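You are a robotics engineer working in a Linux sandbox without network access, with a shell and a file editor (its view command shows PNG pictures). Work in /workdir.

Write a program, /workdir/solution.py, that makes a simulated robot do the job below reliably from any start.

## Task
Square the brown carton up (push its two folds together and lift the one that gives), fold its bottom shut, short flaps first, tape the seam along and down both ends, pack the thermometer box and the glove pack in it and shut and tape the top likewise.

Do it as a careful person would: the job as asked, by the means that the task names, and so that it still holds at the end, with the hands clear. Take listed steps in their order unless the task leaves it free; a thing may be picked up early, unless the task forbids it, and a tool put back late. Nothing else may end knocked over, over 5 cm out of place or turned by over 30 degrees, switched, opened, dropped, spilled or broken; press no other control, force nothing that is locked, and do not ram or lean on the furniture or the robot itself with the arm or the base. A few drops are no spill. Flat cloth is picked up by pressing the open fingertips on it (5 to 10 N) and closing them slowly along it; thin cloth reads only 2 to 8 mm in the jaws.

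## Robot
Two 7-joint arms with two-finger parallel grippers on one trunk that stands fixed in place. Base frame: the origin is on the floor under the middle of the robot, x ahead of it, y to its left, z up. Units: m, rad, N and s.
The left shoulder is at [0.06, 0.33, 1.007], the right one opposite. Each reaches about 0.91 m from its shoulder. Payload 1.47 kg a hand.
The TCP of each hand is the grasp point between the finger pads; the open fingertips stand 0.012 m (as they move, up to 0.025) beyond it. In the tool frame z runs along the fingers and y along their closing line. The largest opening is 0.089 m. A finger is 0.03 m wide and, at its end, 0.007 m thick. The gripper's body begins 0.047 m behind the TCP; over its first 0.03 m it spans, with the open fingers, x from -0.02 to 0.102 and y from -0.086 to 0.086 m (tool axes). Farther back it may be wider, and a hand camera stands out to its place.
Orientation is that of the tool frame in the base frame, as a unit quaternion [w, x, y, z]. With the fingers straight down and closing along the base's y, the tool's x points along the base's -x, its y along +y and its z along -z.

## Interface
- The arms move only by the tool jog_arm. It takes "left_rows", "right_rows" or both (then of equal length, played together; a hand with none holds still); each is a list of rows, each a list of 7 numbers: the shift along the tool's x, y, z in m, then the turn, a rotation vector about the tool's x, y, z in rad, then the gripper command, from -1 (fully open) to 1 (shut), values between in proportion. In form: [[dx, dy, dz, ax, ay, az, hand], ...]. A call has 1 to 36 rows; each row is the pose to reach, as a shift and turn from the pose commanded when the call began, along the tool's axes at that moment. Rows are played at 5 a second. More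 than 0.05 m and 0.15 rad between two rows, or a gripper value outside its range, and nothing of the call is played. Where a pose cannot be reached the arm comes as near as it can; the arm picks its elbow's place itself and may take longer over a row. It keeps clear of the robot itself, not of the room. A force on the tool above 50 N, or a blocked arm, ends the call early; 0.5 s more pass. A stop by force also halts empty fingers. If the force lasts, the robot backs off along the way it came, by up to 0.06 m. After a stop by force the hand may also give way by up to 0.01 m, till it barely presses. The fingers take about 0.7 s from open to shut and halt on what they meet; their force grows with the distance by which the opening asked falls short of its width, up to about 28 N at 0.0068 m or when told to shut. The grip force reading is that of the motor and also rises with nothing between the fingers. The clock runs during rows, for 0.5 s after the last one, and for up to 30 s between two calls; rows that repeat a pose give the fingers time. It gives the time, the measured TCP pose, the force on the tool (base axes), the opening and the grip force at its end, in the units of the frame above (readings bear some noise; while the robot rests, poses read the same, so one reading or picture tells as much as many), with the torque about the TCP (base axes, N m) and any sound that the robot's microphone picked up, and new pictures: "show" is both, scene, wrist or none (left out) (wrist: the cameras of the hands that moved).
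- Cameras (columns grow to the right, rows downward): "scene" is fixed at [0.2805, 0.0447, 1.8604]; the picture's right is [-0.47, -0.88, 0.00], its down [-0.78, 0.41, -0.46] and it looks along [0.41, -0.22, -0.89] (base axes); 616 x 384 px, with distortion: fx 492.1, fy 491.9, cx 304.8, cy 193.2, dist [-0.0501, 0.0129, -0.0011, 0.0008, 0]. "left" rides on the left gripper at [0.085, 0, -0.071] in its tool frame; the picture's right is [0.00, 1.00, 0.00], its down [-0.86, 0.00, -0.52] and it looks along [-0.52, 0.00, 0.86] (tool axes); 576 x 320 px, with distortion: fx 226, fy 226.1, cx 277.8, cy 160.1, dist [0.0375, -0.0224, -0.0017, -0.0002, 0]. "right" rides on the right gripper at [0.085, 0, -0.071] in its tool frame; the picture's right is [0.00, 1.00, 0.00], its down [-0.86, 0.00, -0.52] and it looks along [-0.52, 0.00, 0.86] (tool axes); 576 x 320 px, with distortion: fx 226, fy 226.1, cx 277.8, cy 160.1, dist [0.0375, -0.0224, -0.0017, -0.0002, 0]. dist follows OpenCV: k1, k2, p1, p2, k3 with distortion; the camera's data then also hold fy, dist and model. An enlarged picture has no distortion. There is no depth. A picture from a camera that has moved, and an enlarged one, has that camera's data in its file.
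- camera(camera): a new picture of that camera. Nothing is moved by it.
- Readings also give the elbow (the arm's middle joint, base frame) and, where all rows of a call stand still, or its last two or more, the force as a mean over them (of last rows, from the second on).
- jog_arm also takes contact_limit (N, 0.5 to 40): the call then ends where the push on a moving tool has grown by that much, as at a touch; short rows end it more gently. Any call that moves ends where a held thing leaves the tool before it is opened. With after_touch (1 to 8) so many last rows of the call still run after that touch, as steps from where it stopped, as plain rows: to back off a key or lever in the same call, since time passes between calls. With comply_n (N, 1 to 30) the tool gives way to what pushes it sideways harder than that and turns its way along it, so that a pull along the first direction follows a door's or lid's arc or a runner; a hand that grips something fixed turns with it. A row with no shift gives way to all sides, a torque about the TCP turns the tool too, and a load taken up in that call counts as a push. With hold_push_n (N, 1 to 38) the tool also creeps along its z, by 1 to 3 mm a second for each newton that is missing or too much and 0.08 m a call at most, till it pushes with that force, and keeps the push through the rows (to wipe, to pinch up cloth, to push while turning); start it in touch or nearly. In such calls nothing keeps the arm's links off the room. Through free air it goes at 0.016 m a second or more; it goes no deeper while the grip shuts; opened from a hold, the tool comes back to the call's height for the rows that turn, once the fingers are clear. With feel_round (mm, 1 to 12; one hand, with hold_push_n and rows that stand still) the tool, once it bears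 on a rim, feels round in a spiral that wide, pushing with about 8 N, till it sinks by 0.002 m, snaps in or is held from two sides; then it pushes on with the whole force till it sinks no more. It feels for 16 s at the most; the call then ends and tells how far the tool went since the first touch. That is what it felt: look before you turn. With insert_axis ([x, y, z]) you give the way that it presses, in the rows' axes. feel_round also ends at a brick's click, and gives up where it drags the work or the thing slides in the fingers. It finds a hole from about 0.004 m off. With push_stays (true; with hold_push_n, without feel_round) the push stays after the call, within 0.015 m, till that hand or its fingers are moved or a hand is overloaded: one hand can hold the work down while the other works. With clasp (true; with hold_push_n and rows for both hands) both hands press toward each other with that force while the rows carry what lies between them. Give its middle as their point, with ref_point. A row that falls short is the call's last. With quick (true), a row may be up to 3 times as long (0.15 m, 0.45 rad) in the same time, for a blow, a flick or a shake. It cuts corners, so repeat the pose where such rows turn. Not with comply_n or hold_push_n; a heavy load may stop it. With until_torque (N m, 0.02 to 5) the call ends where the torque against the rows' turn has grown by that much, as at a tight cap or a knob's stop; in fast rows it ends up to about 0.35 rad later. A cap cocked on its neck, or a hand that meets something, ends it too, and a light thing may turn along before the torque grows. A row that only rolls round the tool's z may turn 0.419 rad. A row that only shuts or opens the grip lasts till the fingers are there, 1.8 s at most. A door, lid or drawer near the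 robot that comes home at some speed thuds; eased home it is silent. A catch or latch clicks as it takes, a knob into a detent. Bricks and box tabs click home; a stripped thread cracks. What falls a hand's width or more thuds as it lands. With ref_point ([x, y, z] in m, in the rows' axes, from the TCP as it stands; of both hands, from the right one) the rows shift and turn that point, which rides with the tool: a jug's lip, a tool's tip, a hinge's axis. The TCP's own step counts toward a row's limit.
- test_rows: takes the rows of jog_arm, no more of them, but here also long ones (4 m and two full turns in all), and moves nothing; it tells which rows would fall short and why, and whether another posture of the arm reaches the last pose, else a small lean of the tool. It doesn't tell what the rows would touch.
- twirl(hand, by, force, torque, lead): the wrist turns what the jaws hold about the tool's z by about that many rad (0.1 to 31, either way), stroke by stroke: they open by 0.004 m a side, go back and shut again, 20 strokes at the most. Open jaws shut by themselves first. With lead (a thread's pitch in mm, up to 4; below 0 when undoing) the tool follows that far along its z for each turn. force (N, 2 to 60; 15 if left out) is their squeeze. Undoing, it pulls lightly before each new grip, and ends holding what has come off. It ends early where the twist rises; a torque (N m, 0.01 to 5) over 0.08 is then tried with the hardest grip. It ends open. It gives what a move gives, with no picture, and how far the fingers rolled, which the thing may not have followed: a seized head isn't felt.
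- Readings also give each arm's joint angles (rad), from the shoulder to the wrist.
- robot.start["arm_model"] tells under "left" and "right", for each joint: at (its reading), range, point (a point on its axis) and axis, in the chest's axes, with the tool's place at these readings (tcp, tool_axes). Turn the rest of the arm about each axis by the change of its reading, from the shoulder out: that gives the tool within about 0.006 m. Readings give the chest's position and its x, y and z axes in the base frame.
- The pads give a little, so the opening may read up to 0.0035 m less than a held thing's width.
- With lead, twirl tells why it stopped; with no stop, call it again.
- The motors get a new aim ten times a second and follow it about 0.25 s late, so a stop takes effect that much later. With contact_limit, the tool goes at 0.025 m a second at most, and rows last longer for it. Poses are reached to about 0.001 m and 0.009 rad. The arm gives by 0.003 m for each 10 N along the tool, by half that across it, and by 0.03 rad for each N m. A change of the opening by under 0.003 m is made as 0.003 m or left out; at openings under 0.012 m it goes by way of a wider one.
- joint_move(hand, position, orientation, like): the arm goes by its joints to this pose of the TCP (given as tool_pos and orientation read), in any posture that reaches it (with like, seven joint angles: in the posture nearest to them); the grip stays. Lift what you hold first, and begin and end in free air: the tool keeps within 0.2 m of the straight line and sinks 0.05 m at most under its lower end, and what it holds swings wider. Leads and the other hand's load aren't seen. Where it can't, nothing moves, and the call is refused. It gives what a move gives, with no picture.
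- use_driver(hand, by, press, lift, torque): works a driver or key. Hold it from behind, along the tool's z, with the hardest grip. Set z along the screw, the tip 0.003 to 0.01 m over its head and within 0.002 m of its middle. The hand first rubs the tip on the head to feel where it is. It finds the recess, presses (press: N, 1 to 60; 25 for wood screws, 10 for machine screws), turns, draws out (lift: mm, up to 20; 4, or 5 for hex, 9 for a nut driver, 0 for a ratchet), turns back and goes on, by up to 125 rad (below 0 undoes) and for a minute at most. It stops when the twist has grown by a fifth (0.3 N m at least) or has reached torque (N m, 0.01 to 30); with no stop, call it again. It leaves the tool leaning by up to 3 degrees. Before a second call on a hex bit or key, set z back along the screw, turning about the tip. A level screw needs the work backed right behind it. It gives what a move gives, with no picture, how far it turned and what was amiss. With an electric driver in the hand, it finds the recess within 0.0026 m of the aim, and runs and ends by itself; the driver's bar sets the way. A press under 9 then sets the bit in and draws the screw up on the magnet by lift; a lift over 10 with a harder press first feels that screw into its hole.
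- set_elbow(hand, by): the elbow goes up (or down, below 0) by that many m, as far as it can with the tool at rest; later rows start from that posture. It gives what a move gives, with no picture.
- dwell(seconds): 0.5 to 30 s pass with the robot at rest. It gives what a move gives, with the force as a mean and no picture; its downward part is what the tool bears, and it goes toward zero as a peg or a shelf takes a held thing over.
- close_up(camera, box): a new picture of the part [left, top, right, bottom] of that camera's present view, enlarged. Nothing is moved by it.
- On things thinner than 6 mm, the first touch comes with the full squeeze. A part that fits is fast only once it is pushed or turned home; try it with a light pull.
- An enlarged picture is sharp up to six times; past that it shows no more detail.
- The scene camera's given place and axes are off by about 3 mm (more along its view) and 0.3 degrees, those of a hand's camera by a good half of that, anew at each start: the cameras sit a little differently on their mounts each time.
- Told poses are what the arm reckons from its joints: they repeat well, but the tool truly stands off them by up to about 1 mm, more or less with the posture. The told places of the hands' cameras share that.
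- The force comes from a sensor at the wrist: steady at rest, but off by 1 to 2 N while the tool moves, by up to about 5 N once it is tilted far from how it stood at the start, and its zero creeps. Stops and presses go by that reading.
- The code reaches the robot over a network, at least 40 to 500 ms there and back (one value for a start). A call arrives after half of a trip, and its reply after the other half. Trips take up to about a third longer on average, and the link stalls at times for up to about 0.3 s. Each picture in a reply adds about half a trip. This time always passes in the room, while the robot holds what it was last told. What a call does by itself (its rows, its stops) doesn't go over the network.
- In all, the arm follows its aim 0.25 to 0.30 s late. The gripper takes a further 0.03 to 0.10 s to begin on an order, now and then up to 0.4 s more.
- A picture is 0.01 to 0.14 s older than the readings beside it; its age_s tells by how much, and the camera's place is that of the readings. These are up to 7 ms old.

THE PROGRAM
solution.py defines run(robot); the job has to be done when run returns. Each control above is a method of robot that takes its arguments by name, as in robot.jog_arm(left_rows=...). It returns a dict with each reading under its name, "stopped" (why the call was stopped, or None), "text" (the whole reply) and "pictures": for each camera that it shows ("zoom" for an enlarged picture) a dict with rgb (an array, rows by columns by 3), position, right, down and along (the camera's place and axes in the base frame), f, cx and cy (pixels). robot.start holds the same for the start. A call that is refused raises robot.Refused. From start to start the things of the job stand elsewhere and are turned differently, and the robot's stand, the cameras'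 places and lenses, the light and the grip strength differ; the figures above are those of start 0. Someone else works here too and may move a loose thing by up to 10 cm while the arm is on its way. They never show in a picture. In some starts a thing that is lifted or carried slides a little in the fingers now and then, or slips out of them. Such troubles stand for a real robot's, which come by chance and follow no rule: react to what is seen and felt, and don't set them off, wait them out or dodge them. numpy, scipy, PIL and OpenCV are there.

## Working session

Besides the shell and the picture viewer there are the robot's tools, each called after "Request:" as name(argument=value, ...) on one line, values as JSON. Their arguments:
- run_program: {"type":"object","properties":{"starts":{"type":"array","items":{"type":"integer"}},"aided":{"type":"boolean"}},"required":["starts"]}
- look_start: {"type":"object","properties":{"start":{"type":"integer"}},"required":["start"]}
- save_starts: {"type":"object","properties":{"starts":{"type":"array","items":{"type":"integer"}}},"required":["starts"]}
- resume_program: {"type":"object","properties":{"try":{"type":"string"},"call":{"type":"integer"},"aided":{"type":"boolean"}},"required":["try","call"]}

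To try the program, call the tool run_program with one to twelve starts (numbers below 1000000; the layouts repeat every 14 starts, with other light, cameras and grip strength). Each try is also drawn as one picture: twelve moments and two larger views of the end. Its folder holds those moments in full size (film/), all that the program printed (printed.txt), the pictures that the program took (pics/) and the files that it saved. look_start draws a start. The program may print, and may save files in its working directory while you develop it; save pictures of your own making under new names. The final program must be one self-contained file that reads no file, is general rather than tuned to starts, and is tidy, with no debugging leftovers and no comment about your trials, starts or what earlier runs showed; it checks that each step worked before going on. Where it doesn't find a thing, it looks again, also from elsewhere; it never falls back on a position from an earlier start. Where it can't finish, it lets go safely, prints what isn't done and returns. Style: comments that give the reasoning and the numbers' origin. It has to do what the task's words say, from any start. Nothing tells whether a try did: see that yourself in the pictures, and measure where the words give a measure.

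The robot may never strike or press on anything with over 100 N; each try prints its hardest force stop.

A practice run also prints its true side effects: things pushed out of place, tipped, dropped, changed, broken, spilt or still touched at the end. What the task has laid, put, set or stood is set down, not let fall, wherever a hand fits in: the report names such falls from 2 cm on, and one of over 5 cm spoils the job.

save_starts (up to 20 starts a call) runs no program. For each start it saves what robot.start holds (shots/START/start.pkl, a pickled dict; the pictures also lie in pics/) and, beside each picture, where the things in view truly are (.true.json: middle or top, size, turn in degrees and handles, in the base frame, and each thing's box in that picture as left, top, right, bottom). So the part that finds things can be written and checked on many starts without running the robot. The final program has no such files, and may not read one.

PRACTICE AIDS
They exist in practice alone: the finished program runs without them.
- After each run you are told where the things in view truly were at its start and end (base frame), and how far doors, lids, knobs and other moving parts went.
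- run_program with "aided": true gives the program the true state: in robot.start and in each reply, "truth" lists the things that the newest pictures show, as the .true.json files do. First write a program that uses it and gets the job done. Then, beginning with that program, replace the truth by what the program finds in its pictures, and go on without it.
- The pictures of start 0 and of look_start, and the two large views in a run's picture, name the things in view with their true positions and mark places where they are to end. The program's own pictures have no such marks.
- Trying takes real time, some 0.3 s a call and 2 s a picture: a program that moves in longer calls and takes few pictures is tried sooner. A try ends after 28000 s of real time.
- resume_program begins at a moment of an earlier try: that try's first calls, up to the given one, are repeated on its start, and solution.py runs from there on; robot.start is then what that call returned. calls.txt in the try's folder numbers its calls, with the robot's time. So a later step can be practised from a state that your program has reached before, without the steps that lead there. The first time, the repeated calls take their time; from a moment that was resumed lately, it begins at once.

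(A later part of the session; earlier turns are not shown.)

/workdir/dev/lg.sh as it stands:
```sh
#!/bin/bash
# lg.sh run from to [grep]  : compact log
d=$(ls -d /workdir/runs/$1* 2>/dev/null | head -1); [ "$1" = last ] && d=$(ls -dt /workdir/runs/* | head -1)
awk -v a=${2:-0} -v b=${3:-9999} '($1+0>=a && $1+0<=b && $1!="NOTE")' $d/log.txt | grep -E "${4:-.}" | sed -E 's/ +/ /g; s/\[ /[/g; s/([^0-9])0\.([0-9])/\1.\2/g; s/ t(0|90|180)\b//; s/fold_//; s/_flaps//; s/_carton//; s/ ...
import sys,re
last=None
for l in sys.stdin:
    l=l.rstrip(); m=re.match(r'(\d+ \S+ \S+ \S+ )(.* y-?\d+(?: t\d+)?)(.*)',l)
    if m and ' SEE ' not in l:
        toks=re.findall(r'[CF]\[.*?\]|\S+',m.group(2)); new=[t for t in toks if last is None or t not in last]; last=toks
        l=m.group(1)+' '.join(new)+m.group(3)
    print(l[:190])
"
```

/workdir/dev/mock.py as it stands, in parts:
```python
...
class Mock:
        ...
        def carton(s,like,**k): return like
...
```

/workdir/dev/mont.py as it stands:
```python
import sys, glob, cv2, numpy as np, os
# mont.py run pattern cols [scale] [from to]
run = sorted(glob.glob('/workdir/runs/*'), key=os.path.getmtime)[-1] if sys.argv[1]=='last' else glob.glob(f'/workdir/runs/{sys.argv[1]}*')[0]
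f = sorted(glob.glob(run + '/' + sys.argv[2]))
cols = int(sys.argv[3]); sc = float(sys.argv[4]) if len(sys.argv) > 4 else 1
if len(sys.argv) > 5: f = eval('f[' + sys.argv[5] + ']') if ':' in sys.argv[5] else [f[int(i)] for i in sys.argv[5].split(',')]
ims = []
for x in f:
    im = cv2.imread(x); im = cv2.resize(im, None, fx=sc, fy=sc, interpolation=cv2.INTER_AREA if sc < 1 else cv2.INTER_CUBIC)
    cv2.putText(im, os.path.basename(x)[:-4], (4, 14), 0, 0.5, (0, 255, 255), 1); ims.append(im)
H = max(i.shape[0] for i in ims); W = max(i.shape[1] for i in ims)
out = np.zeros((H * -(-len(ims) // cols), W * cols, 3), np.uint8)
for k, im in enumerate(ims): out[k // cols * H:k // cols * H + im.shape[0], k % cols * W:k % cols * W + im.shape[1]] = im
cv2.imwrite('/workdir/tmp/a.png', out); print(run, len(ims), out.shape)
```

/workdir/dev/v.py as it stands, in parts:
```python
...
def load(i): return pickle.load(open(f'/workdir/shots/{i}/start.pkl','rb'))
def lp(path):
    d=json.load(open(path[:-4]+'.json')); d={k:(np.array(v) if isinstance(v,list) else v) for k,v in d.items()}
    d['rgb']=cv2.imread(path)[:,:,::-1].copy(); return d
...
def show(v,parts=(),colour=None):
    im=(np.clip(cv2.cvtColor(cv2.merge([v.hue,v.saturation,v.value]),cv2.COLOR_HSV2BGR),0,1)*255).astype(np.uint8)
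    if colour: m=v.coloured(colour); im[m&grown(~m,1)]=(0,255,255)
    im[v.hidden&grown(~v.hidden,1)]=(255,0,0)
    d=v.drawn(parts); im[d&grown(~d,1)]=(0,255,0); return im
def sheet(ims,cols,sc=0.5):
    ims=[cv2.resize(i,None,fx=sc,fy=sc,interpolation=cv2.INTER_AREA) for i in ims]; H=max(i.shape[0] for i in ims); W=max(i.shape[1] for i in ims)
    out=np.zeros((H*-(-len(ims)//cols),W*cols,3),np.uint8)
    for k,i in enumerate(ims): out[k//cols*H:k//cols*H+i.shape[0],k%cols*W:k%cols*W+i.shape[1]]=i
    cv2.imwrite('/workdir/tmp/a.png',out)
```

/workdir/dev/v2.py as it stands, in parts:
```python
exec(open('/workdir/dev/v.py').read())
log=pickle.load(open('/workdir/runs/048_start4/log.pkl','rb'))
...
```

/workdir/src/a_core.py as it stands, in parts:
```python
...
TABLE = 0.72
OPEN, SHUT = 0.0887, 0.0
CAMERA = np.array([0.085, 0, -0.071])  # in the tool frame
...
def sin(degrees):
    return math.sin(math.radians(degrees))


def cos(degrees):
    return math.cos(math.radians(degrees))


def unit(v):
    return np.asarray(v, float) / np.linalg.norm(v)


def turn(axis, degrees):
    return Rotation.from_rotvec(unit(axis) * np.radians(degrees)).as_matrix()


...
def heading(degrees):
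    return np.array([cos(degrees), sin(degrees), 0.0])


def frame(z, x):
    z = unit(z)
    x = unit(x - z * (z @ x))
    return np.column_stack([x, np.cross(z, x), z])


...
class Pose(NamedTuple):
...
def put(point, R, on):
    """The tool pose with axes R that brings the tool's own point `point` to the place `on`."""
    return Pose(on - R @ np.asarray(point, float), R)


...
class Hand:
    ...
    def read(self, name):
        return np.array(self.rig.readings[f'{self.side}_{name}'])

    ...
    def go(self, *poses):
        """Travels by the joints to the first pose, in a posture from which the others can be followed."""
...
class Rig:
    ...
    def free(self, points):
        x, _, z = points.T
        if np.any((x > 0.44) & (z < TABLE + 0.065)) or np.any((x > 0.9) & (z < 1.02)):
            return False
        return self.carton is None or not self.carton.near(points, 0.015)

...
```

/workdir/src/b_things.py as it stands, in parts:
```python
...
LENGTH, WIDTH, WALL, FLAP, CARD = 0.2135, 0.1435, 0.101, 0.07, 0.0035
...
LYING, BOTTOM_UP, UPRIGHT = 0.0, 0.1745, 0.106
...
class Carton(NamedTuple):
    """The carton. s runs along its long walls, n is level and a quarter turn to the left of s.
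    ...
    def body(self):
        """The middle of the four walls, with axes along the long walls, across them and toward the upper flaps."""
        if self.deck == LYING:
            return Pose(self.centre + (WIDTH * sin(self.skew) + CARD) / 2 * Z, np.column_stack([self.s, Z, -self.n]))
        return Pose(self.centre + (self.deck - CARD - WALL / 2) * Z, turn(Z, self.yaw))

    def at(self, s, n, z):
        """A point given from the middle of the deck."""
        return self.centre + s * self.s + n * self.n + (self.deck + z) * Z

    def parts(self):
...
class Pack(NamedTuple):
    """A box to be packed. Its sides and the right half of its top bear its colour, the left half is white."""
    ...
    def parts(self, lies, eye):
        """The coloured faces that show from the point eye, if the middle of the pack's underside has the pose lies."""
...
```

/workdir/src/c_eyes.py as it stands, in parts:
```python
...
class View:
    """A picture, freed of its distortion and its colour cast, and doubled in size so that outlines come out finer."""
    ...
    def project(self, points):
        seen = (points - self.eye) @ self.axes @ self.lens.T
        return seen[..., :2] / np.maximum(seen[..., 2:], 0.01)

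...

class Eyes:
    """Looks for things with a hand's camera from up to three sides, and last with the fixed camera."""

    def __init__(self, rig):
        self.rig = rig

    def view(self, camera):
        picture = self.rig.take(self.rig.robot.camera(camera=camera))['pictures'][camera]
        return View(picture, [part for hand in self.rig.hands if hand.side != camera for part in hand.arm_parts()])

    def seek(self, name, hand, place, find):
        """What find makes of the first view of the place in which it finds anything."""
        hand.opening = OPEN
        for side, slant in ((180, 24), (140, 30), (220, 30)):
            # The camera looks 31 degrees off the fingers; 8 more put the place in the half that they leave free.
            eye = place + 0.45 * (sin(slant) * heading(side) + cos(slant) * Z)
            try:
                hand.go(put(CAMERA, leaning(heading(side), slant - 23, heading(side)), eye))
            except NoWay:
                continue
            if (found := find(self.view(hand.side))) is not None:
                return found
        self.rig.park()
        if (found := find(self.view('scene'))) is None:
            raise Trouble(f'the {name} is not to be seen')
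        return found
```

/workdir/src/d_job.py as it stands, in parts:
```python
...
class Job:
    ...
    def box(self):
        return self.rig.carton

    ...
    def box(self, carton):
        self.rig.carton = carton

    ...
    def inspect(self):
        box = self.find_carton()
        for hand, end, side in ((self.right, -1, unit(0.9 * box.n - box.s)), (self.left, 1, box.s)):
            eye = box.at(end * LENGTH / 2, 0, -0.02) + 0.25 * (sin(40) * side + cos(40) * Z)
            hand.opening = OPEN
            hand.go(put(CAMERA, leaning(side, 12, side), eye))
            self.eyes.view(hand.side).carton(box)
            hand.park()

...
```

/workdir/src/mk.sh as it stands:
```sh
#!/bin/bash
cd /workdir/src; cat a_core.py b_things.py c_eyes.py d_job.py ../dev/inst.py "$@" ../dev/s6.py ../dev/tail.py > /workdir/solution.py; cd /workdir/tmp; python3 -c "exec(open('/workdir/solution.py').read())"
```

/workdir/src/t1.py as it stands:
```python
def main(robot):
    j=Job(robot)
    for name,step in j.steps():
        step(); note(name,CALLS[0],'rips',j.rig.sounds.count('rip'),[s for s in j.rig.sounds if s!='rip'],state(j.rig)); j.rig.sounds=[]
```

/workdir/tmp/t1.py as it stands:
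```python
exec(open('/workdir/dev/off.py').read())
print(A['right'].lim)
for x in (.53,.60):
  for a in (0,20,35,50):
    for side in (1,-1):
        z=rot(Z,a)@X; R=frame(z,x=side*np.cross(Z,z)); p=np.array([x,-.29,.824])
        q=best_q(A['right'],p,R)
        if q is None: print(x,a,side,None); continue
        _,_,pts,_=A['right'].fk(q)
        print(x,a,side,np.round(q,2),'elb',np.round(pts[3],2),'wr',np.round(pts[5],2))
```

Request:
run_program(starts=[4], aided=true)

```text
start 4: the program ran to its end; ended at 509 s after 191 calls; force stops 0; side effects: none; picture: runs/051_start4/film.png
truly, at the start (base frame, m): brown carton middle [0.687, -0.147, 0.722], turned -87.0 degrees; thermometer box middle [0.649, 0.009, 0.74], turned 4.0 degrees; brown carton inside top [0.642, -0.149, 0.793], turned -87.0 degrees; glove pack middle [0.721, 0.098, 0.739], turned 6.0 degrees; pleated filter middle [0.65, 0.25, 0.731], turned 180.0 degrees; brown carton front bottom flap middle [0.601, -0.151, 0.722], turned to 0.0 degrees (shut 90.0, open 0.0); brown carton left bottom flap middle [0.603, -0.116, 0.728], turned to 0.0 degrees (shut 90.0, open 0.0); brown carton back bottom flap middle [0.607, -0.291, 0.731], turned to 0.0 degrees (shut 90.0, open 0.0); pleated filter middle [0.65, 0.335, 0.731], turned 180.0 degrees; filter cover middle [0.745, 0.243, 0.732], turned 180.0 degrees; brown carton left wall middle [0.685, -0.112, 0.728], turned to 2.0 degrees (shut 90.0, open 0.0); brown carton back wall middle [0.694, -0.286, 0.731], turned to 178.0 degrees (shut 90.0, open 0.0); filter cover middle [0.745, 0.335, 0.732], turned 180.0 degrees
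truly, at the end (base frame, m): brown carton middle [0.635, -0.11, 0.841], turned 158.0 degrees; thermometer box middle [0.649, 0.009, 0.74], turned 4.0 degrees; brown carton inside top [0.608, -0.177, 0.886], turned 158.0 degrees; glove pack middle [0.721, 0.098, 0.739], turned 6.0 degrees; brown carton right bottom flap middle [0.539, -0.15, 0.888], turned to 89.9 degrees (shut 90.0, open 0.0); brown carton back bottom flap middle [0.59, -0.208, 0.892], turned to 90.1 degrees (shut 90.0, open 0.0); brown carton front bottom flap middle [0.622, -0.143, 0.892], turned to 90.2 degrees (shut 90.0, open 0.0); brown carton left bottom flap middle [0.672, -0.201, 0.888], turned to 89.9 degrees (shut 90.0, open 0.0); brown carton right wall middle [0.507, -0.135, 0.841], turned to 87.8 degrees (shut 90.0, open 0.0); brown carton back wall middle [0.576, -0.241, 0.841], turned to 92.2 degrees (shut 90.0, open 0.0); brown carton left wall middle [0.705, -0.216, 0.841], turned to 87.8 degrees (shut 90.0, open 0.0); brown carton right top flap middle [0.507, -0.135, 0.759], turned to -0.0 degrees (shut 90.0, open 0.0); brown carton back top flap middle [0.576, -0.241, 0.755], turned to 0.4 degrees (shut 90.0, open 0.0)
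truly, parts that move: brown carton front bottom flap turns from 90 (shut) to 0 (open) degrees: 0 at the start, -0.6 to 90.3 on the way, 90.2 at the end; brown carton left bottom flap turns from 90 (shut) to 0 (open) degrees: 0 at the start, 0 to 93 on the way, 89.9 at the end; brown carton back bottom flap turns from 90 (shut) to 0 (open) degrees: 0 at the start, -3.9 to 90.3 on the way, 90.1 at the end; brown carton left wall turns from 90 (shut) to 0 (open) degrees: 2 at the start, 2 to 90.3 on the way, 87.8 at the end; brown carton back wall turns from 90 (shut) to 0 (open) degrees: 178 at the start, 89.7 to 178 on the way, 92.2 at the end; brown carton back top flap turns from 90 (shut) to 0 (open) degrees: 0 at the start, -2.6 to 1.8 on the way, 0.4 at the end; brown carton front top flap turns from 90 (shut) to 0 (open) degrees: 0 at the start, -1.7 to 2.2 on the way, -0.1 at the end; brown carton left top flap turns from 90 (shut) to 0 (open) degrees: 0 at the start, 0 to 0 on the way, 0 at the end
survey 3 rips 0 [] sk2 C[ 0.69  -0.216  0.726] y-87 t0
open 36 rips 0 [] sk36 C[ 0.613 -0.251  0.766] y-89 t0
stand 49 rips 0 [] sk39 C[ 0.602 -0.187  0.841] y154 t90
square 106 rips 0 [] sk84 C[ 0.6   -0.186  0.841] y155 t90
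EXC NoWay("a place is out of the right hand's reach") [('run', 1135), ('main', 1130), ('shut', 839), ('inspect', 846), ('go', 247)]
```

```bash
cd /workdir; python3 - <<'E'
s=open('src/c_eyes.py').read()
s=s.replace('''class Eyes:
''','''def looking(place, side, slant, distance, camera):
    """The tool pose for a view of a place from some side, slanted off the vertical, with the camera toward camera.

    The camera looks 31 degrees off the fingers; 23 put the place in the half of the picture that they leave free.
    """
    back = sin(slant) * unit(side) + cos(slant) * Z
    return put(CAMERA, frame(-back, camera) @ turn(Y, 23), place + distance * back)


class Eyes:
''')
a=s.index("            # The camera looks 31 degrees off the fingers; 8"); b=s.index("            except NoWay")
s=s[:a]+'''            try:
                hand.go(looking(place, heading(side), slant, 0.45, heading(side)))
'''+s[b:]
open('src/c_eyes.py','w').write(s)
s=open('src/d_job.py').read()
a=s.index("        for hand, end, side in (("); b=s.index("            self.eyes.view(hand.side).carton(box)")
s=s[:a]+'''        for hand, end, side, camera in ((self.right, -1, 1.2 * box.n - box.s, X), (self.left, 1, box.s, box.s)):
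            hand.opening = OPEN
            hand.go(looking(box.at(end * LENGTH / 2, 0, -0.02), side, 40, 0.24, camera))
'''+s[b:]
open('src/d_job.py','w').write(s)
E
(timeout 550 python3 dev/mock.py "[(.605,-.19,154,.49)]" & timeout 550 python3 dev/mock.py "[(.645,-.19,150,.54)]"; wait); cd src; ./mk.sh t1.py
```

```text
(0.645, -0.19, 150, 0.54) [('square', "a place is out of the left hand's reach", ['set_square:139'])] {}
3 s
(0.605, -0.19, 154, 0.49) [] {'return_gun:255r': array([-1. , -0.4,  1. ,  2.5,  3. ,  0.7, -0.7])}
15 s
```

Request:
run_program(starts=[4], aided=true)

```text
start 4: the program ran to its end; ended at 1081 s after 390 calls; force stops 0; side effects: none; picture: runs/052_start4/film.png
truly, at the start (base frame, m): brown carton middle [0.687, -0.147, 0.722], turned -87.0 degrees; thermometer box middle [0.649, 0.009, 0.74], turned 4.0 degrees; brown carton inside top [0.642, -0.149, 0.793], turned -87.0 degrees; glove pack middle [0.721, 0.098, 0.739], turned 6.0 degrees; pleated filter middle [0.65, 0.25, 0.731], turned 180.0 degrees; brown carton front bottom flap middle [0.601, -0.151, 0.722], turned to 0.0 degrees (shut 90.0, open 0.0); brown carton left bottom flap middle [0.603, -0.116, 0.728], turned to 0.0 degrees (shut 90.0, open 0.0); brown carton back bottom flap middle [0.607, -0.291, 0.731], turned to 0.0 degrees (shut 90.0, open 0.0); pleated filter middle [0.65, 0.335, 0.731], turned 180.0 degrees; filter cover middle [0.745, 0.243, 0.732], turned 180.0 degrees; brown carton left wall middle [0.685, -0.112, 0.728], turned to 2.0 degrees (shut 90.0, open 0.0); brown carton back wall middle [0.694, -0.286, 0.731], turned to 178.0 degrees (shut 90.0, open 0.0); filter cover middle [0.745, 0.335, 0.732], turned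 180.0 degrees
truly, at the end (base frame, m): brown carton middle [0.629, -0.121, 0.772], turned -28.0 degrees; brown carton back top flap middle [0.583, -0.218, 0.823], turned to 90.0 degrees (shut 90.0, open 0.0); brown carton back wall middle [0.566, -0.25, 0.772], turned to 92.1 degrees (shut 90.0, open 0.0); brown carton left top flap middle [0.535, -0.151, 0.819], turned to 89.8 degrees (shut 90.0, open 0.0); brown carton left wall middle [0.503, -0.135, 0.772], turned to 87.9 degrees (shut 90.0, open 0.0); brown carton right top flap middle [0.66, -0.22, 0.819], turned to 89.8 degrees (shut 90.0, open 0.0); brown carton front top flap middle [0.612, -0.152, 0.823], turned to 90.1 degrees (shut 90.0, open 0.0)
truly, parts that move: brown carton front bottom flap turns from 90 (shut) to 0 (open) degrees: 0 at the start, 0 to 90.3 on the way, 90 at the end; brown carton left bottom flap turns from 90 (shut) to 0 (open) degrees: 0 at the start, 0 to 93.5 on the way, 89.7 at the end; brown carton back bottom flap turns from 90 (shut) to 0 (open) degrees: 0 at the start, -3.7 to 90.3 on the way, 90 at the end; brown carton left wall turns from 90 (shut) to 0 (open) degrees: 2 at the start, 2 to 90.3 on the way, 87.9 at the end; brown carton back wall turns from 90 (shut) to 0 (open) degrees: 178 at the start, 89.7 to 178 on the way, 92.1 at the end; brown carton back top flap turns from 90 (shut) to 0 (open) degrees: 0 at the start, -52.1 to 90.3 on the way, 90 at the end; brown carton front top flap turns from 90 (shut) to 0 (open) degrees: 0 at the start, -48.6 to 90.3 on the way, 90.1 at the end; brown carton left top flap turns from 90 (shut) to 0 (open) degrees: 0 at the start, 0 to 98.2 on the way, 89.8 at the end
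survey 3 rips 0 [] sk2 C[ 0.69  -0.216  0.726] y-87 t0
open 37 rips 0 [] sk37 C[ 0.614 -0.243  0.766] y-89 t0
stand 50 rips 0 [] sk39 C[ 0.602 -0.188  0.841] y154 t90
square 107 rips 0 [] sk84 C[ 0.6   -0.184  0.841] y155 t90
bottom 197 rips 14 ['snap'] bB90 fB90 lB90 rB90 sk88 C[ 0.609 -0.176  0.841] y158 t90
turn 216 rips 0 [] bB90 fB90 lB90 rB90 sk88 C[ 0.612 -0.176  0.772] y-23 t90
place 240 rips 0 [] bB90 fB90 lB90 rB90 sk88 C[ 0.604 -0.189  0.772] y-26 t90
spread 247 rips 0 [] bB90 bT-24 fB90 fT-22 lB90 rB90 sk88 C[ 0.604 -0.182  0.772] y-27 t90
pack1 270 rips 0 [] bB90 bT-24 fB90 fT-22 lB90 rB90 sk88 C[ 0.603 -0.175  0.772] y-29 t90
pack2 291 rips 0 [] bB90 bT-24 fB90 fT-22 lB90 rB90 sk88 C[ 0.603 -0.175  0.772] y-29 t90
place2 294 rips 0 [] bB90 bT-24 fB90 fT-22 lB90 rB90 sk88 C[ 0.603 -0.175  0.772] y-29 t90
STOP stopped in row 4 (left hand): the held thing left the tool; the commanded pose is now the measured one
top 390 rips 13 ['snap', 'snap'] bT90 fT90 lT90 rT90 sk88 C[ 0.597 -0.186  0.772] y-28 t90
park 390 rips 0 [] bT90 fT90 lT90 rT90 sk88 C[ 0.597 -0.186  0.772] y-28 t90
```

```bash
cd /workdir; dev/lg.sh last 185 999 'SEE'; dev/lg.sh last 196 385 | grep -v -E 'SEE|find:|take:|set_square|pinch' | cut -c1-110; python3 dev/mont.py last 'pics/*.png' 3 0.9 14:
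```

```text
190 SEE 13 right carton [.61 -.176] y158.0 sk87 [88, 91, 90, 91] | bB90 fB90 lB90 rB90 sk88 C[.609 -.176 .841] y158 q [.11 .96 0. ]
192 SEE 14 right carton [.61 -.177] y157.5 sk90 [91, 91, 90, 91] | bB90 fB90 lB90 sk88 C[.609 -.176 .841] y158 q [.13 .99 0. ]
196 SEE 15 left carton [.614 -.18 ] y158.2 sk87 [62, 91, 96, 85] | bB90 fB90 lB90 rB90 sk88 C[.609 -.176 .841] y158 q [.34 .97 .02]
199 SEE 16 right carton [.61 -.177] y157.8 sk88 [87, 92, 90, 90] | bB90 fB90 lB90 rB90 sk88 C[.609 -.176 .841] y158 q [.1 .96 0. ]
222 SEE 17 right carton [.616 -.172] y157.5 sk91 [5, 4, -2, 3] | bB90 fB90 lB90 rB90 sk88 C[.612 -.176 .772] y-23 q [.15 .97 0. ]
240 SEE 18 right carton [.607 -.185] y155.3 sk90 [5, 5, -4, 2] | bB90 fB90 lB90 rB90 sk88 C[.604 -.189 .772] y-26 q [.15 .97 0. ]
251 SEE 19 right carton [.608 -.176] y153.6 sk90 [-15, 3, -29, 3] | bB90 bT-24 fB90 fT-22 lB90 rB90 sk88 C[.604 -.182 .772] y-27 q [.25 .96 0. ]
255 SEE 20 left pack [.646 .008 .72 ] y2.8 | [.648 .011 .74 ] 3. q [.06 .76 0. ]
258 SEE 21 left pack [.648 .009 .72 ] y2.5 | [.648 .011 .74 ] 3. q [.4 .78 0. ]
270 SEE 22 left pack [.611 -.179 .727] y-26.4 | [.612 -.178 .747] -26. q [.28 .7 0. ]
273 SEE 23 right carton [.599 -.184] y150.7 sk92 [-39, 3, -14, 2] | bB90 bT-24 fB90 fT-22 lB90 rB90 sk88 C[.603 -.175 .772] y-29 q [.46 .81 0. ]
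276 SEE 24 left pack [.711 .093 .72 ] y6.4 | [.721 .098 .739] 6. q [.17 .83 .05]
279 SEE 25 left pack [.721 .096 .72 ] y6.5 | [.721 .098 .739] 6. q [.41 .79 0. ]
291 SEE 26 left pack [.604 -.188 .767] y-29.4 | [.604 -.186 .786] -29. q [.4 .72 0. ]
294 SEE 27 right carton [.599 -.186] y150.6 sk92 [-45, 2, -13, 3] | bB90 bT-24 fB90 fT-22 lB90 rB90 sk88 C[.603 -.175 .772] y-29 q [.4 .79 0. ]
330 SEE 28 right gun [.696 -.55 .749] y11.0 | [[.696 -.551 .749]] 11. q [.17 .95 0. ]
333 SEE 29 right gun [.696 -.552 .749] y11.0 | [[.696 -.551 .749]] 11. q [.14 .99 0. ]
340 SEE 30 right held_gun [-.001 .001 0. ] rot-1.4 q [.05 1. 0. ]
383 SEE 31 right carton [.598 -.185] y151.8 sk91 [91, 90, 85, 90] | bB90 bT90 fB90 fT90 lB90 lT90 rB90 rT90 sk88 C[.597 -.186 .772] y-28 q [.11 .96 0. ]
385 SEE 32 right carton [.597 -.186] y151.5 sk92 [86, 90, 94, 90] | bB90 bT90 fB90 fT90 lB90 lT90 rB90 rT90 sk88 C[.597 -.186 .772] y-28 q [.13 .98 0. ]
389 SEE 33 left carton [.601 -.189] y151.8 sk92 [94, 91, 90, 68] | bB90 bT90 fB90 fT90 lB90 lT90 rT90 sk88 C[.597 -.186 .772] y-28 q [.42 .97 .06]
197 inspect:854 [0,0,0]89 [-2,1,5]89 bB90 fB90 lB90 rB90 sk88 C[.609 -.176 .841] y158
200 turn_over:1010 [0,0,0]89 [-3,1,4]21 
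201 turn_over:1010 [0,1,0]89 [-1,0,6]21 
202 turn_over:1010 [0,0,0]89 [0,0,6]21 
203 turn_over:1010 [0,0,0]89 [1,0,5]21 
204 turn_over:1011 [0,0,0]0 [1,0,5]21 
205 turn_over:1011 [0,0,0]0 [1,0,5]21 
206 turn_over:1012 [0,0,0]0 [1,1,5]21 
207 turn_over:1020 [-1,-4,1]0 [-1,5,1]21 C[.611 -.174 .841]
208 turn_over:1020 [-1,-7,0]0 [0,8,2]21 C[.612 -.174 .841]
209 turn_over:1020 [-1,-8,0]0 [1,9,2]21 
210 turn_over:1020 [0,-9,1]0 [0,10,2]20 C[.613 -.174 .841]
211 turn_over:1023 [-1,-9,-1]0 [0,10,0]20 C[.612 -.174 .926]
212 turn_over:1024 [0,-9,0]0 [0,9,0]20 C[.614 -.175 .867] y-23
213 turn_over:1026 [0,-9,-1]0 [0,9,0]20 C[.615 -.175 .782]
214 turn_over:1027 [1,-10,0]0 [-1,9,0]20 C[.615 -.175 .772]
215 turn_over:1028 [0,0,0]0 [0,0,0]20 C[.612 -.176 .772]
216 turn_over:1029 [0,1,0]0 [0,0,0]20 
241 spread:1043 [0,1,0]25 [-3,0,-1]0 
242 spread:1043 [0,0,0]25 [-2,-1,0]0 
243 spread:1043 [0,1,0]0 [-2,-1,0]0 
244 spread:1043 [0,0,0]0 [-2,0,0]0 
245 spread:1044 [0,0,0]0 [-3,0,0]0 
246 spread:1045 [-2,6,4]0 [-1,-6,3]0 bT-52 fT-49 C[.604 -.182 .772] y-27
247 spread:1046 [0,1,0]0 [-3,0,-1]0 bT-24 fT-22
252 put_in:1051 [0,1,0]0 [-3,-1,-1]89 
262 put_in:1061 [0,0,-1]55 [-3,0,-1]89 
263 put_in:1062 [-1,1,-1]55 [-3,0,-1]89 bT-24
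264 put_in:1064 [0,0,4]55 [-4,0,0]89 bT-25 fT-23 C[.604 -.176 .772] y-29
265 put_in:1065 [0,0,2]61 [-3,0,0]89 bT-30 fT-28 C[.603 -.175 .772]
266 put_in:1066 [0,0,1]62 [-3,0,0]89 bT-24 fT-22
267 put_in:1067 [0,0,2]20 [-4,0,-1]89 
268 put_in:1068 [0,0,1]20 [-4,0,0]89 
269 put_in:1069 [0,0,1]89 [-3,0,0]89 
274 put_in:1051 [0,0,2]89 [-3,0,0]89 
283 put_in:1061 [0,0,1]53 [-4,0,-1]89 
284 put_in:1062 [0,0,1]53 [-4,0,-1]89 bB90 bT-24 C[.603 -.175 .772]
285 put_in:1064 [0,0,1]53 [-4,-1,-1]89 
286 put_in:1065 [0,0,1]60 [-4,0,-1]89 
287 put_in:1066 [0,0,1]60 [-4,0,-1]89 
288 put_in:1067 [0,0,1]20 [-3,0,-1]89 
289 put_in:1068 [0,0,1]20 [-4,0,-1]89 
290 put_in:1069 [0,0,1]89 [-4,0,-1]89 
295 short:866 [0,0,1]89 [-2,-1,-1]89 
296 short:867 [0,0,1]0 [-3,0,-1]89 
297 short:867 [0,0,1]0 [-3,-1,-1]89 
298 short:868 [0,0,1]0 [-3,0,-1]89 
299 short:870 [3,-1,4]0 [-3,1,5]89 lT36 rT38
300 short:872 [-3,0,7]0 [-3,1,5]89 lT85
301 short:873 [-2,0,4]0 [-3,0,4]89 lT93 rT92 C[.601 -.174 .772]
302 short:874 [0,0,0]0 [-2,1,5]89 rT93
303 long:892 [0,0,0]40 [-2,0,5]89 
304 long:892 [0,0,0]40 [-1,0,5]89 
305 long:892 [1,0,0]40 [-1,0,5]89 
306 long:892 [0,0,0]40 [-1,0,4]89 
310 long:894 [1,-4,12]4 [-1,3,5]89 fT62 lT98 rT99 C[.595 -.188 .778] t95
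311 long:895 [3,-3,13]4 [-1,0,0]89 lT89 rT87 C[.594 -.19 .78 ] y-30 t96
312 long:897 [2,-3,13]4 [0,0,3]0 
313 long:899 [2,-5,10]4 [2,6,6]0 bT84 rT90 C[.595 -.188 .778] y-29 t95
314 long:901 [-1,0,-3]4 [0,1,5]0 bT82 fT37 rT89 C[.595 -.186 .776] y-28 t93
315 long:902 [0,0,0]25 [0,0,4]0 bT79 fT35 lT88 C[.596 -.185 .772] y-29
316 long:903 [0,0,0]25 [0,0,4]0 bT78
317 long:906 [0,0,0]40 [0,1,5]0 
318 long:906 [1,1,-1]40 [0,1,5]0 
319 long:906 [0,0,0]40 [1,1,5]0 
320 long:906 [0,0,0]40 [1,0,5]0 
321 long:907 [0,0,0]40 [0,0,5]0 
322 long:909 [3,-2,7]40 [0,-1,3]0 bT80 fT78 lT89
323 long:910 [2,-2,9]40 [-1,-1,1]0 bT83 fT82
324 long:910 [2,-1,9]40 [1,-1,0]0 bT87 fT86 lT90 rT90
325 long:910 [3,-2,10]41 [0,0,-2]0 bT90 fT90
326 long:910 [4,-2,12]41 [0,0,-2]0 
327 long:911 [4,-2,12]41 [1,0,-2]0 
337 fetch_gun:940 [3,-2,12]41 [1,1,-8]22 
338 tape:962 [5,-3,14]41 [1,1,-8]22 
339 tape:964 [3,-2,14]41 [1,0,-7]22 
341 tape:968 [3,-1,14]41 [1,0,-7]22 
342 tape:969 [3,-1,14]41 [1,0,-6]22 
343 tape:971 [3,-1,13]41 [0,1,0]22 
344 tape:971 [3,-1,14]41 [-3,1,1]22 
345 tape:971 [3,-2,14]41 [-3,0,0]22 
346 tape:971 [3,-1,14]41 [-4,0,0]22  r
347 tape:971 [3,-2,14]41 [-5,0,1]22 
348 tape:973 [3,-1,13]41 [-4,0,2]22  r
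349 tape:974 [3,-1,13]41 [0,0,0]22 
350 tape:975 [3,-1,13]41 [0,0,0]22 
351 tape:975 [2,-1,13]41 [0,0,7]22 
352 tape:975 [2,-1,13]41 [-1,0,8]22 
353 tape:977 [2,-1,12]41 [-1,0,8]22  rr
354 tape:980 [0,0,0]40 [0,0,4]22  STOP  4 (left hand): the held thing left
355 tape:982 [0,0,0]0 [0,0,2]22 
356 tape:983 [0,0,0]0 [0,0,2]22 
357 tape:984 [0,0,0]0 [0,0,2]22 
358 tape:986 [-1,-1,3]0 [0,0,2]22 
359 tape:987 [5,-1,11]0 [0,0,1]22 
360 tape:987 [5,-2,14]0 [0,0,1]22 C[.597 -.186 .772]
361 tape:987 [6,-2,16]0 [0,0,1]22 
362 tape:987 [7,-2,17]0 [0,0,1]22 
363 tape:989 [6,-2,16]0 [0,1,7]22  rrrr
364 tape:989 [6,-2,17]0 [3,1,5]22  rr
365 tape:990 [6,-2,16]0 [1,0,-1]22 
366 tape:992 [6,-2,16]0 [0,1,0]22 
367 tape:992 [5,-2,16]0 [1,0,0]22 
368 tape:992 [3,-1,16]0 [4,1,0]22 C[.598 -.187 .772] r
369 tape:992 [2,-1,15]0 [5,1,0]22 
370 tape:994 [1,-1,15]0 [5,1,0]22  rsnap, r
371 tape:995 [0,-1,14]0 [5,0,1]22 C[.599 -.187 .772] snap
372 tape:996 [1,-1,15]0 [-1,0,0]22 
373 tape:997 [1,-1,15]0 [0,0,1]22 
374 tape:998 [0,0,0]0 [-1,0,1]22 C[.597 -.186 .772] y-28
375 shut:844 [0,0,0]0 [-1,0,1]22 
376 return_gun:945 [0,0,0]0 [-1,0,0]22 
377 return_gun:946 [0,0,0]0 [-1,0,0]22 lB90
378 return_gun:947 [0,0,0]0 [-1,0,2]22  STOP  11 (right hand): the force on the t
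379 return_gun:948 [0,0,0]0 [-1,0,4]50 
380 return_gun:949 [0,0,0]0 [-1,0,4]50 
384 inspect:852 [0,0,0]0 [-1,1,6]89 
/workdir/runs/052_start4 22 (2304, 1554, 3)
```

View /workdir/tmp/a.png

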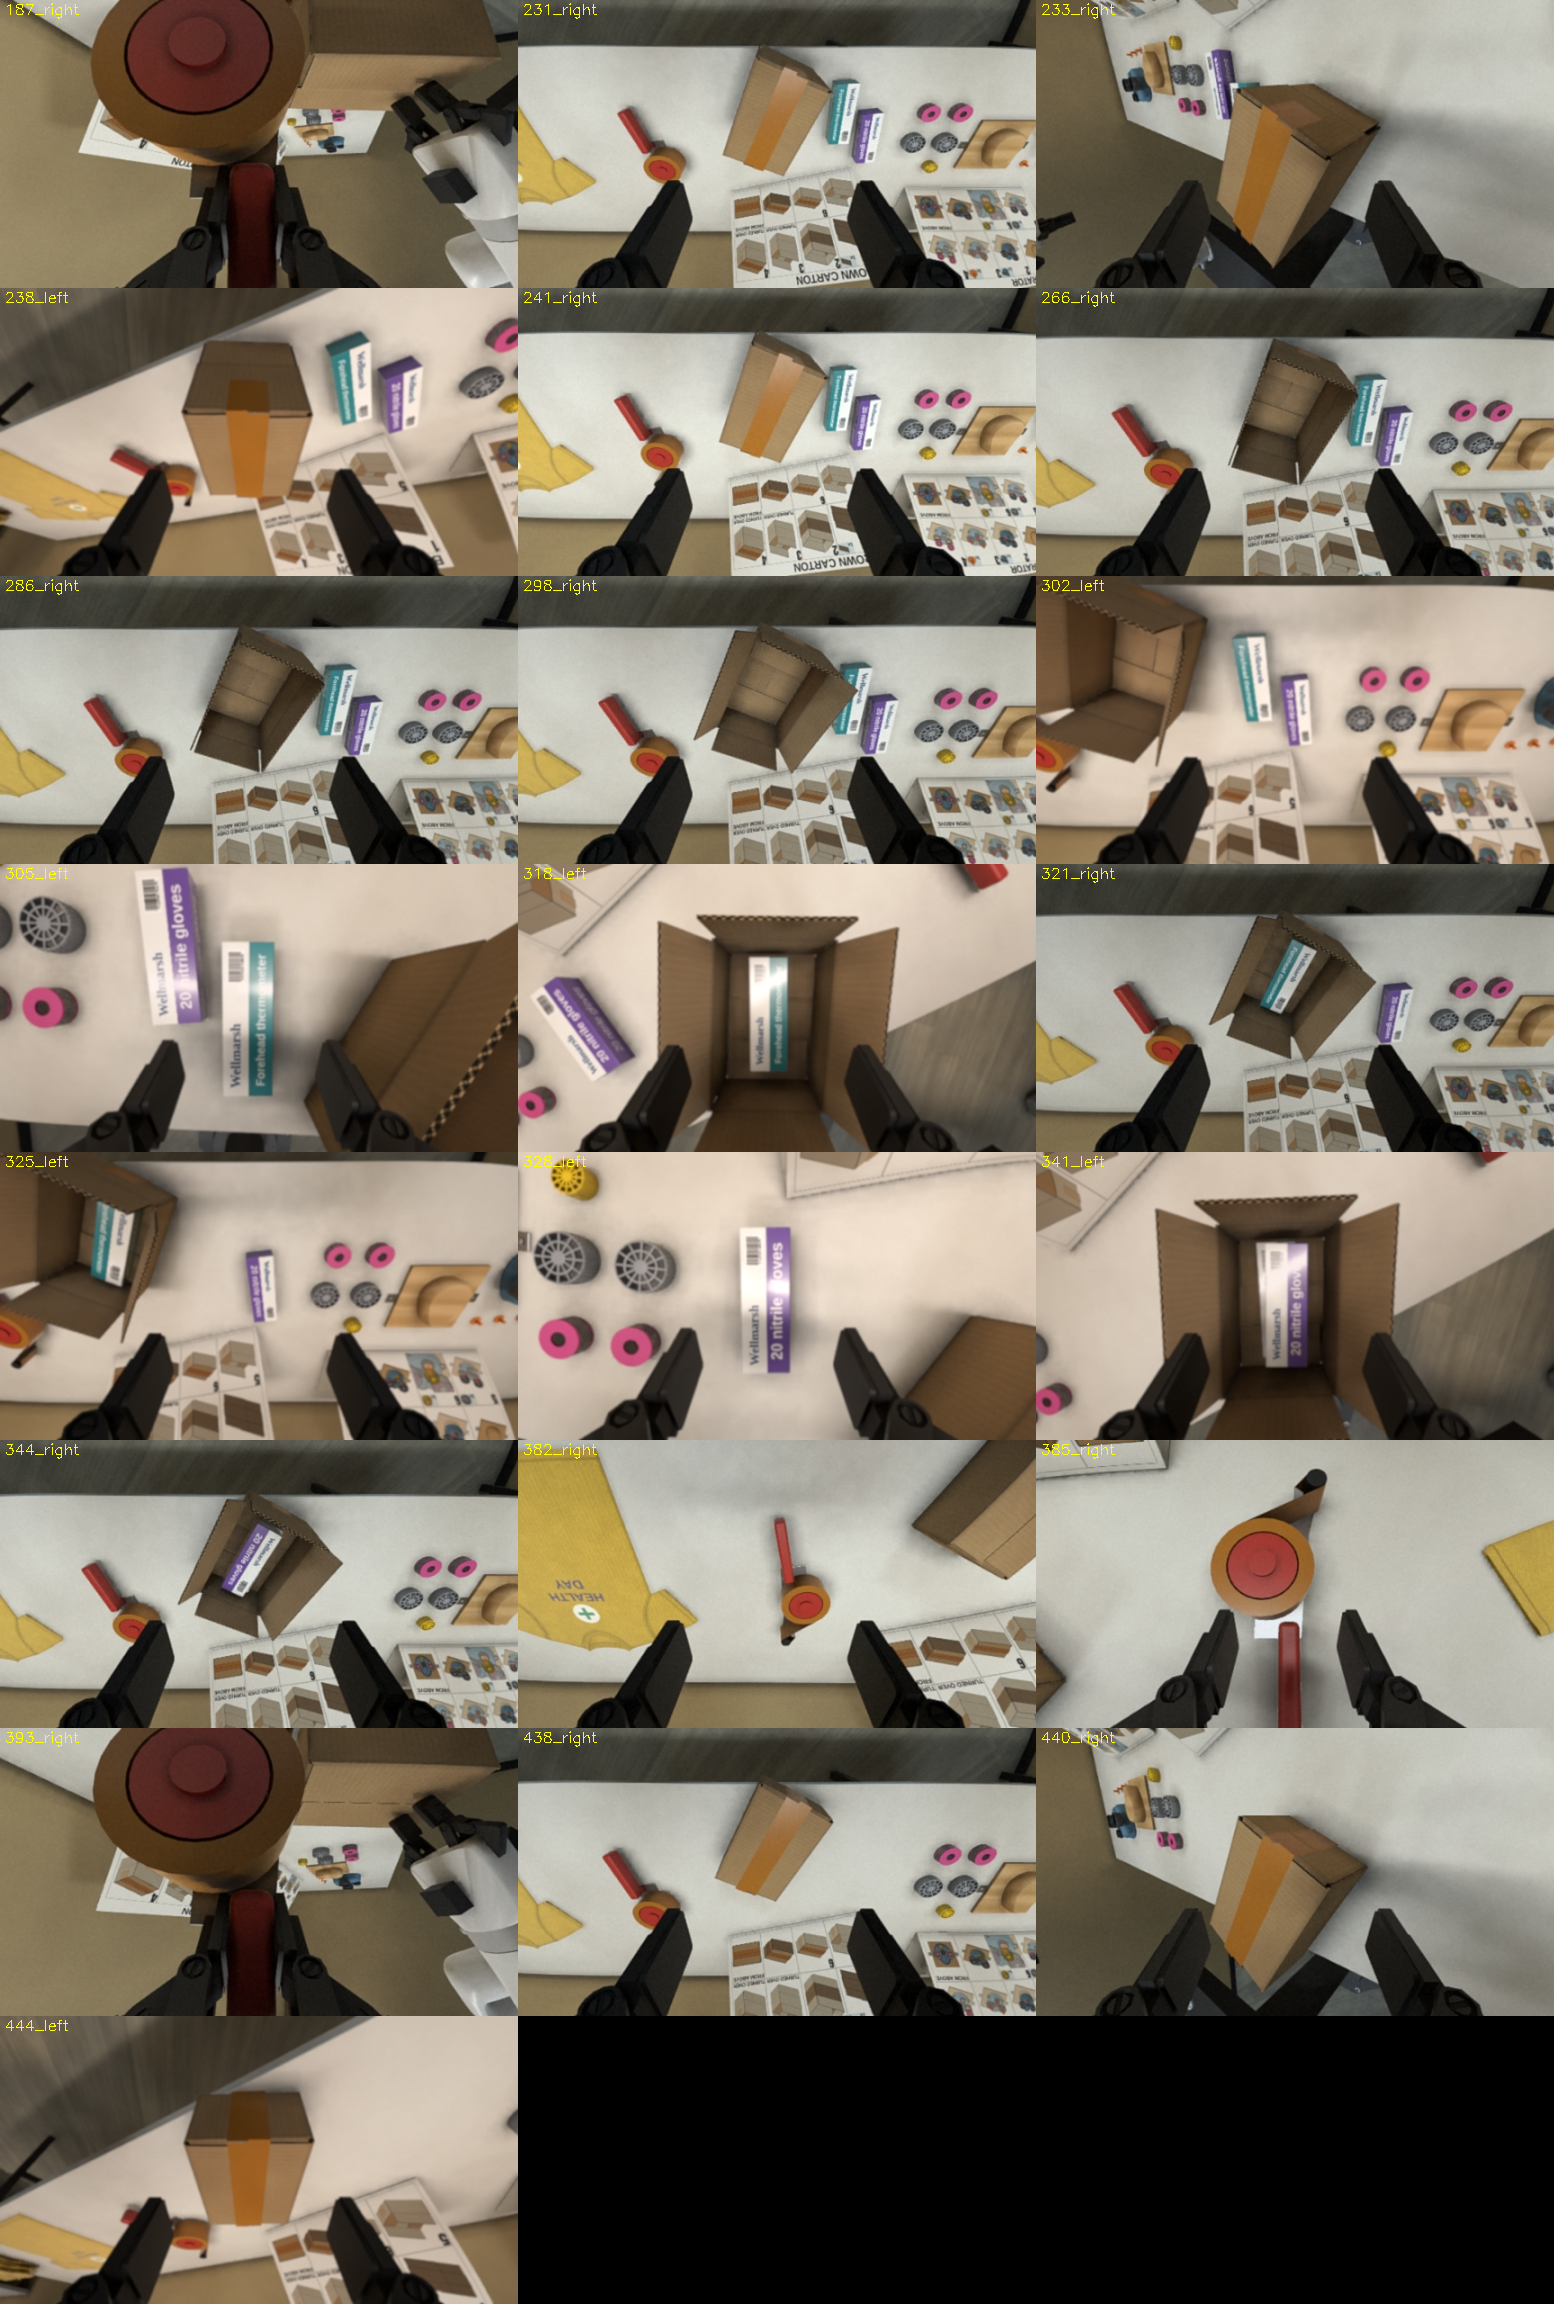

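```bash
cd /workdir; cat > dev/rp.py <<'E'
exec(open('/workdir/dev/v.py').read())
import os
class U(pickle.Unpickler):
    def find_class(s,m,n): return globals()[n] if n in('Pose','Carton','Pack') else super().find_class(m,n)
def true_carton(T,like):
    T={t['name'].replace('brown carton ',''):t for t in T}
    if 'back wall' not in T or 'brown carton' not in T: return None
    t=T['brown carton']; c=(np.array(t['centre'])+T['back wall']['centre'])/2; yaw=like.yaw+(t['yaw']-like.yaw+90)%180-90; same=abs((t['yaw']-yaw+180)%360-180)<90
    k='top' if like.deck==UPRIGHT else 'bottom'; names=('front','right','back','left') if like.deck!=UPRIGHT else ('front','left','back','right')
    sk=180-T['back wall']['now']
    return Carton(np.array([*c[:2],TABLE]),yaw,like.deck,180-sk if like.deck==UPRIGHT else sk,tuple(T.get(f'{n} {k} flap',{'now':np.nan})['now'] for n in names))
def looks(pat,name):
    for d in sorted(sum((glob.glob(f'/workdir/runs/{p}*') for p in pat.split(',')),[])):
        if not os.path.exists(d+'/looks.pkl'): continue
        pics=[p for p in sorted(glob.glob(d+'/pics/*.png')) if not os.path.basename(p).startswith('000')]
        for n,cam,nm,a,k,T,arms in U(open(d+'/looks.pkl','rb')).load():
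            if nm==name and n<=len(pics):
                a=[Carton(*x) if nm=='carton' and i==0 else Pack(*x) if nm=='pack' and i==0 else Pose(*x) if nm=='held_gun' else x for i,x in enumerate(a)]
                yield os.path.basename(d)+':%d'%n,cam,(lambda p=pics[n-1],arms=arms,cam=cam:View(lp(p),[x for h in arms if h!=cam for x in arms[h]])),a,k,T
E
cat > dev/v4.py <<'E'
exec(open('/workdir/dev/rp.py').read())
ims=[]
for tag,cam,V,a,k,T in looks('052','carton'):
    like=a[0]; t=true_carton(T,like)
    if like.deck==LYING or t is None: continue
    v=V(); t=t._replace(flaps=tuple(np.nan_to_num(t.flaps,nan=like.flaps[1])))
    im=show(v,t.parts(),'brown'); c=v.project(t.body.p).astype(int); r=170 if tag.split(':')[1] not in('14','15','32','33') else 230
    if tag.split(':')[1] in '6 8 15 17 19 23 14 33'.split(): ims.append(cv2.resize(im[max(0,c[1]-r):c[1]+r,c[0]-r:c[0]+r],(480,480)))
sheet(ims,4,1)
E
python3 dev/v4.py
```

```text
(no output)
```

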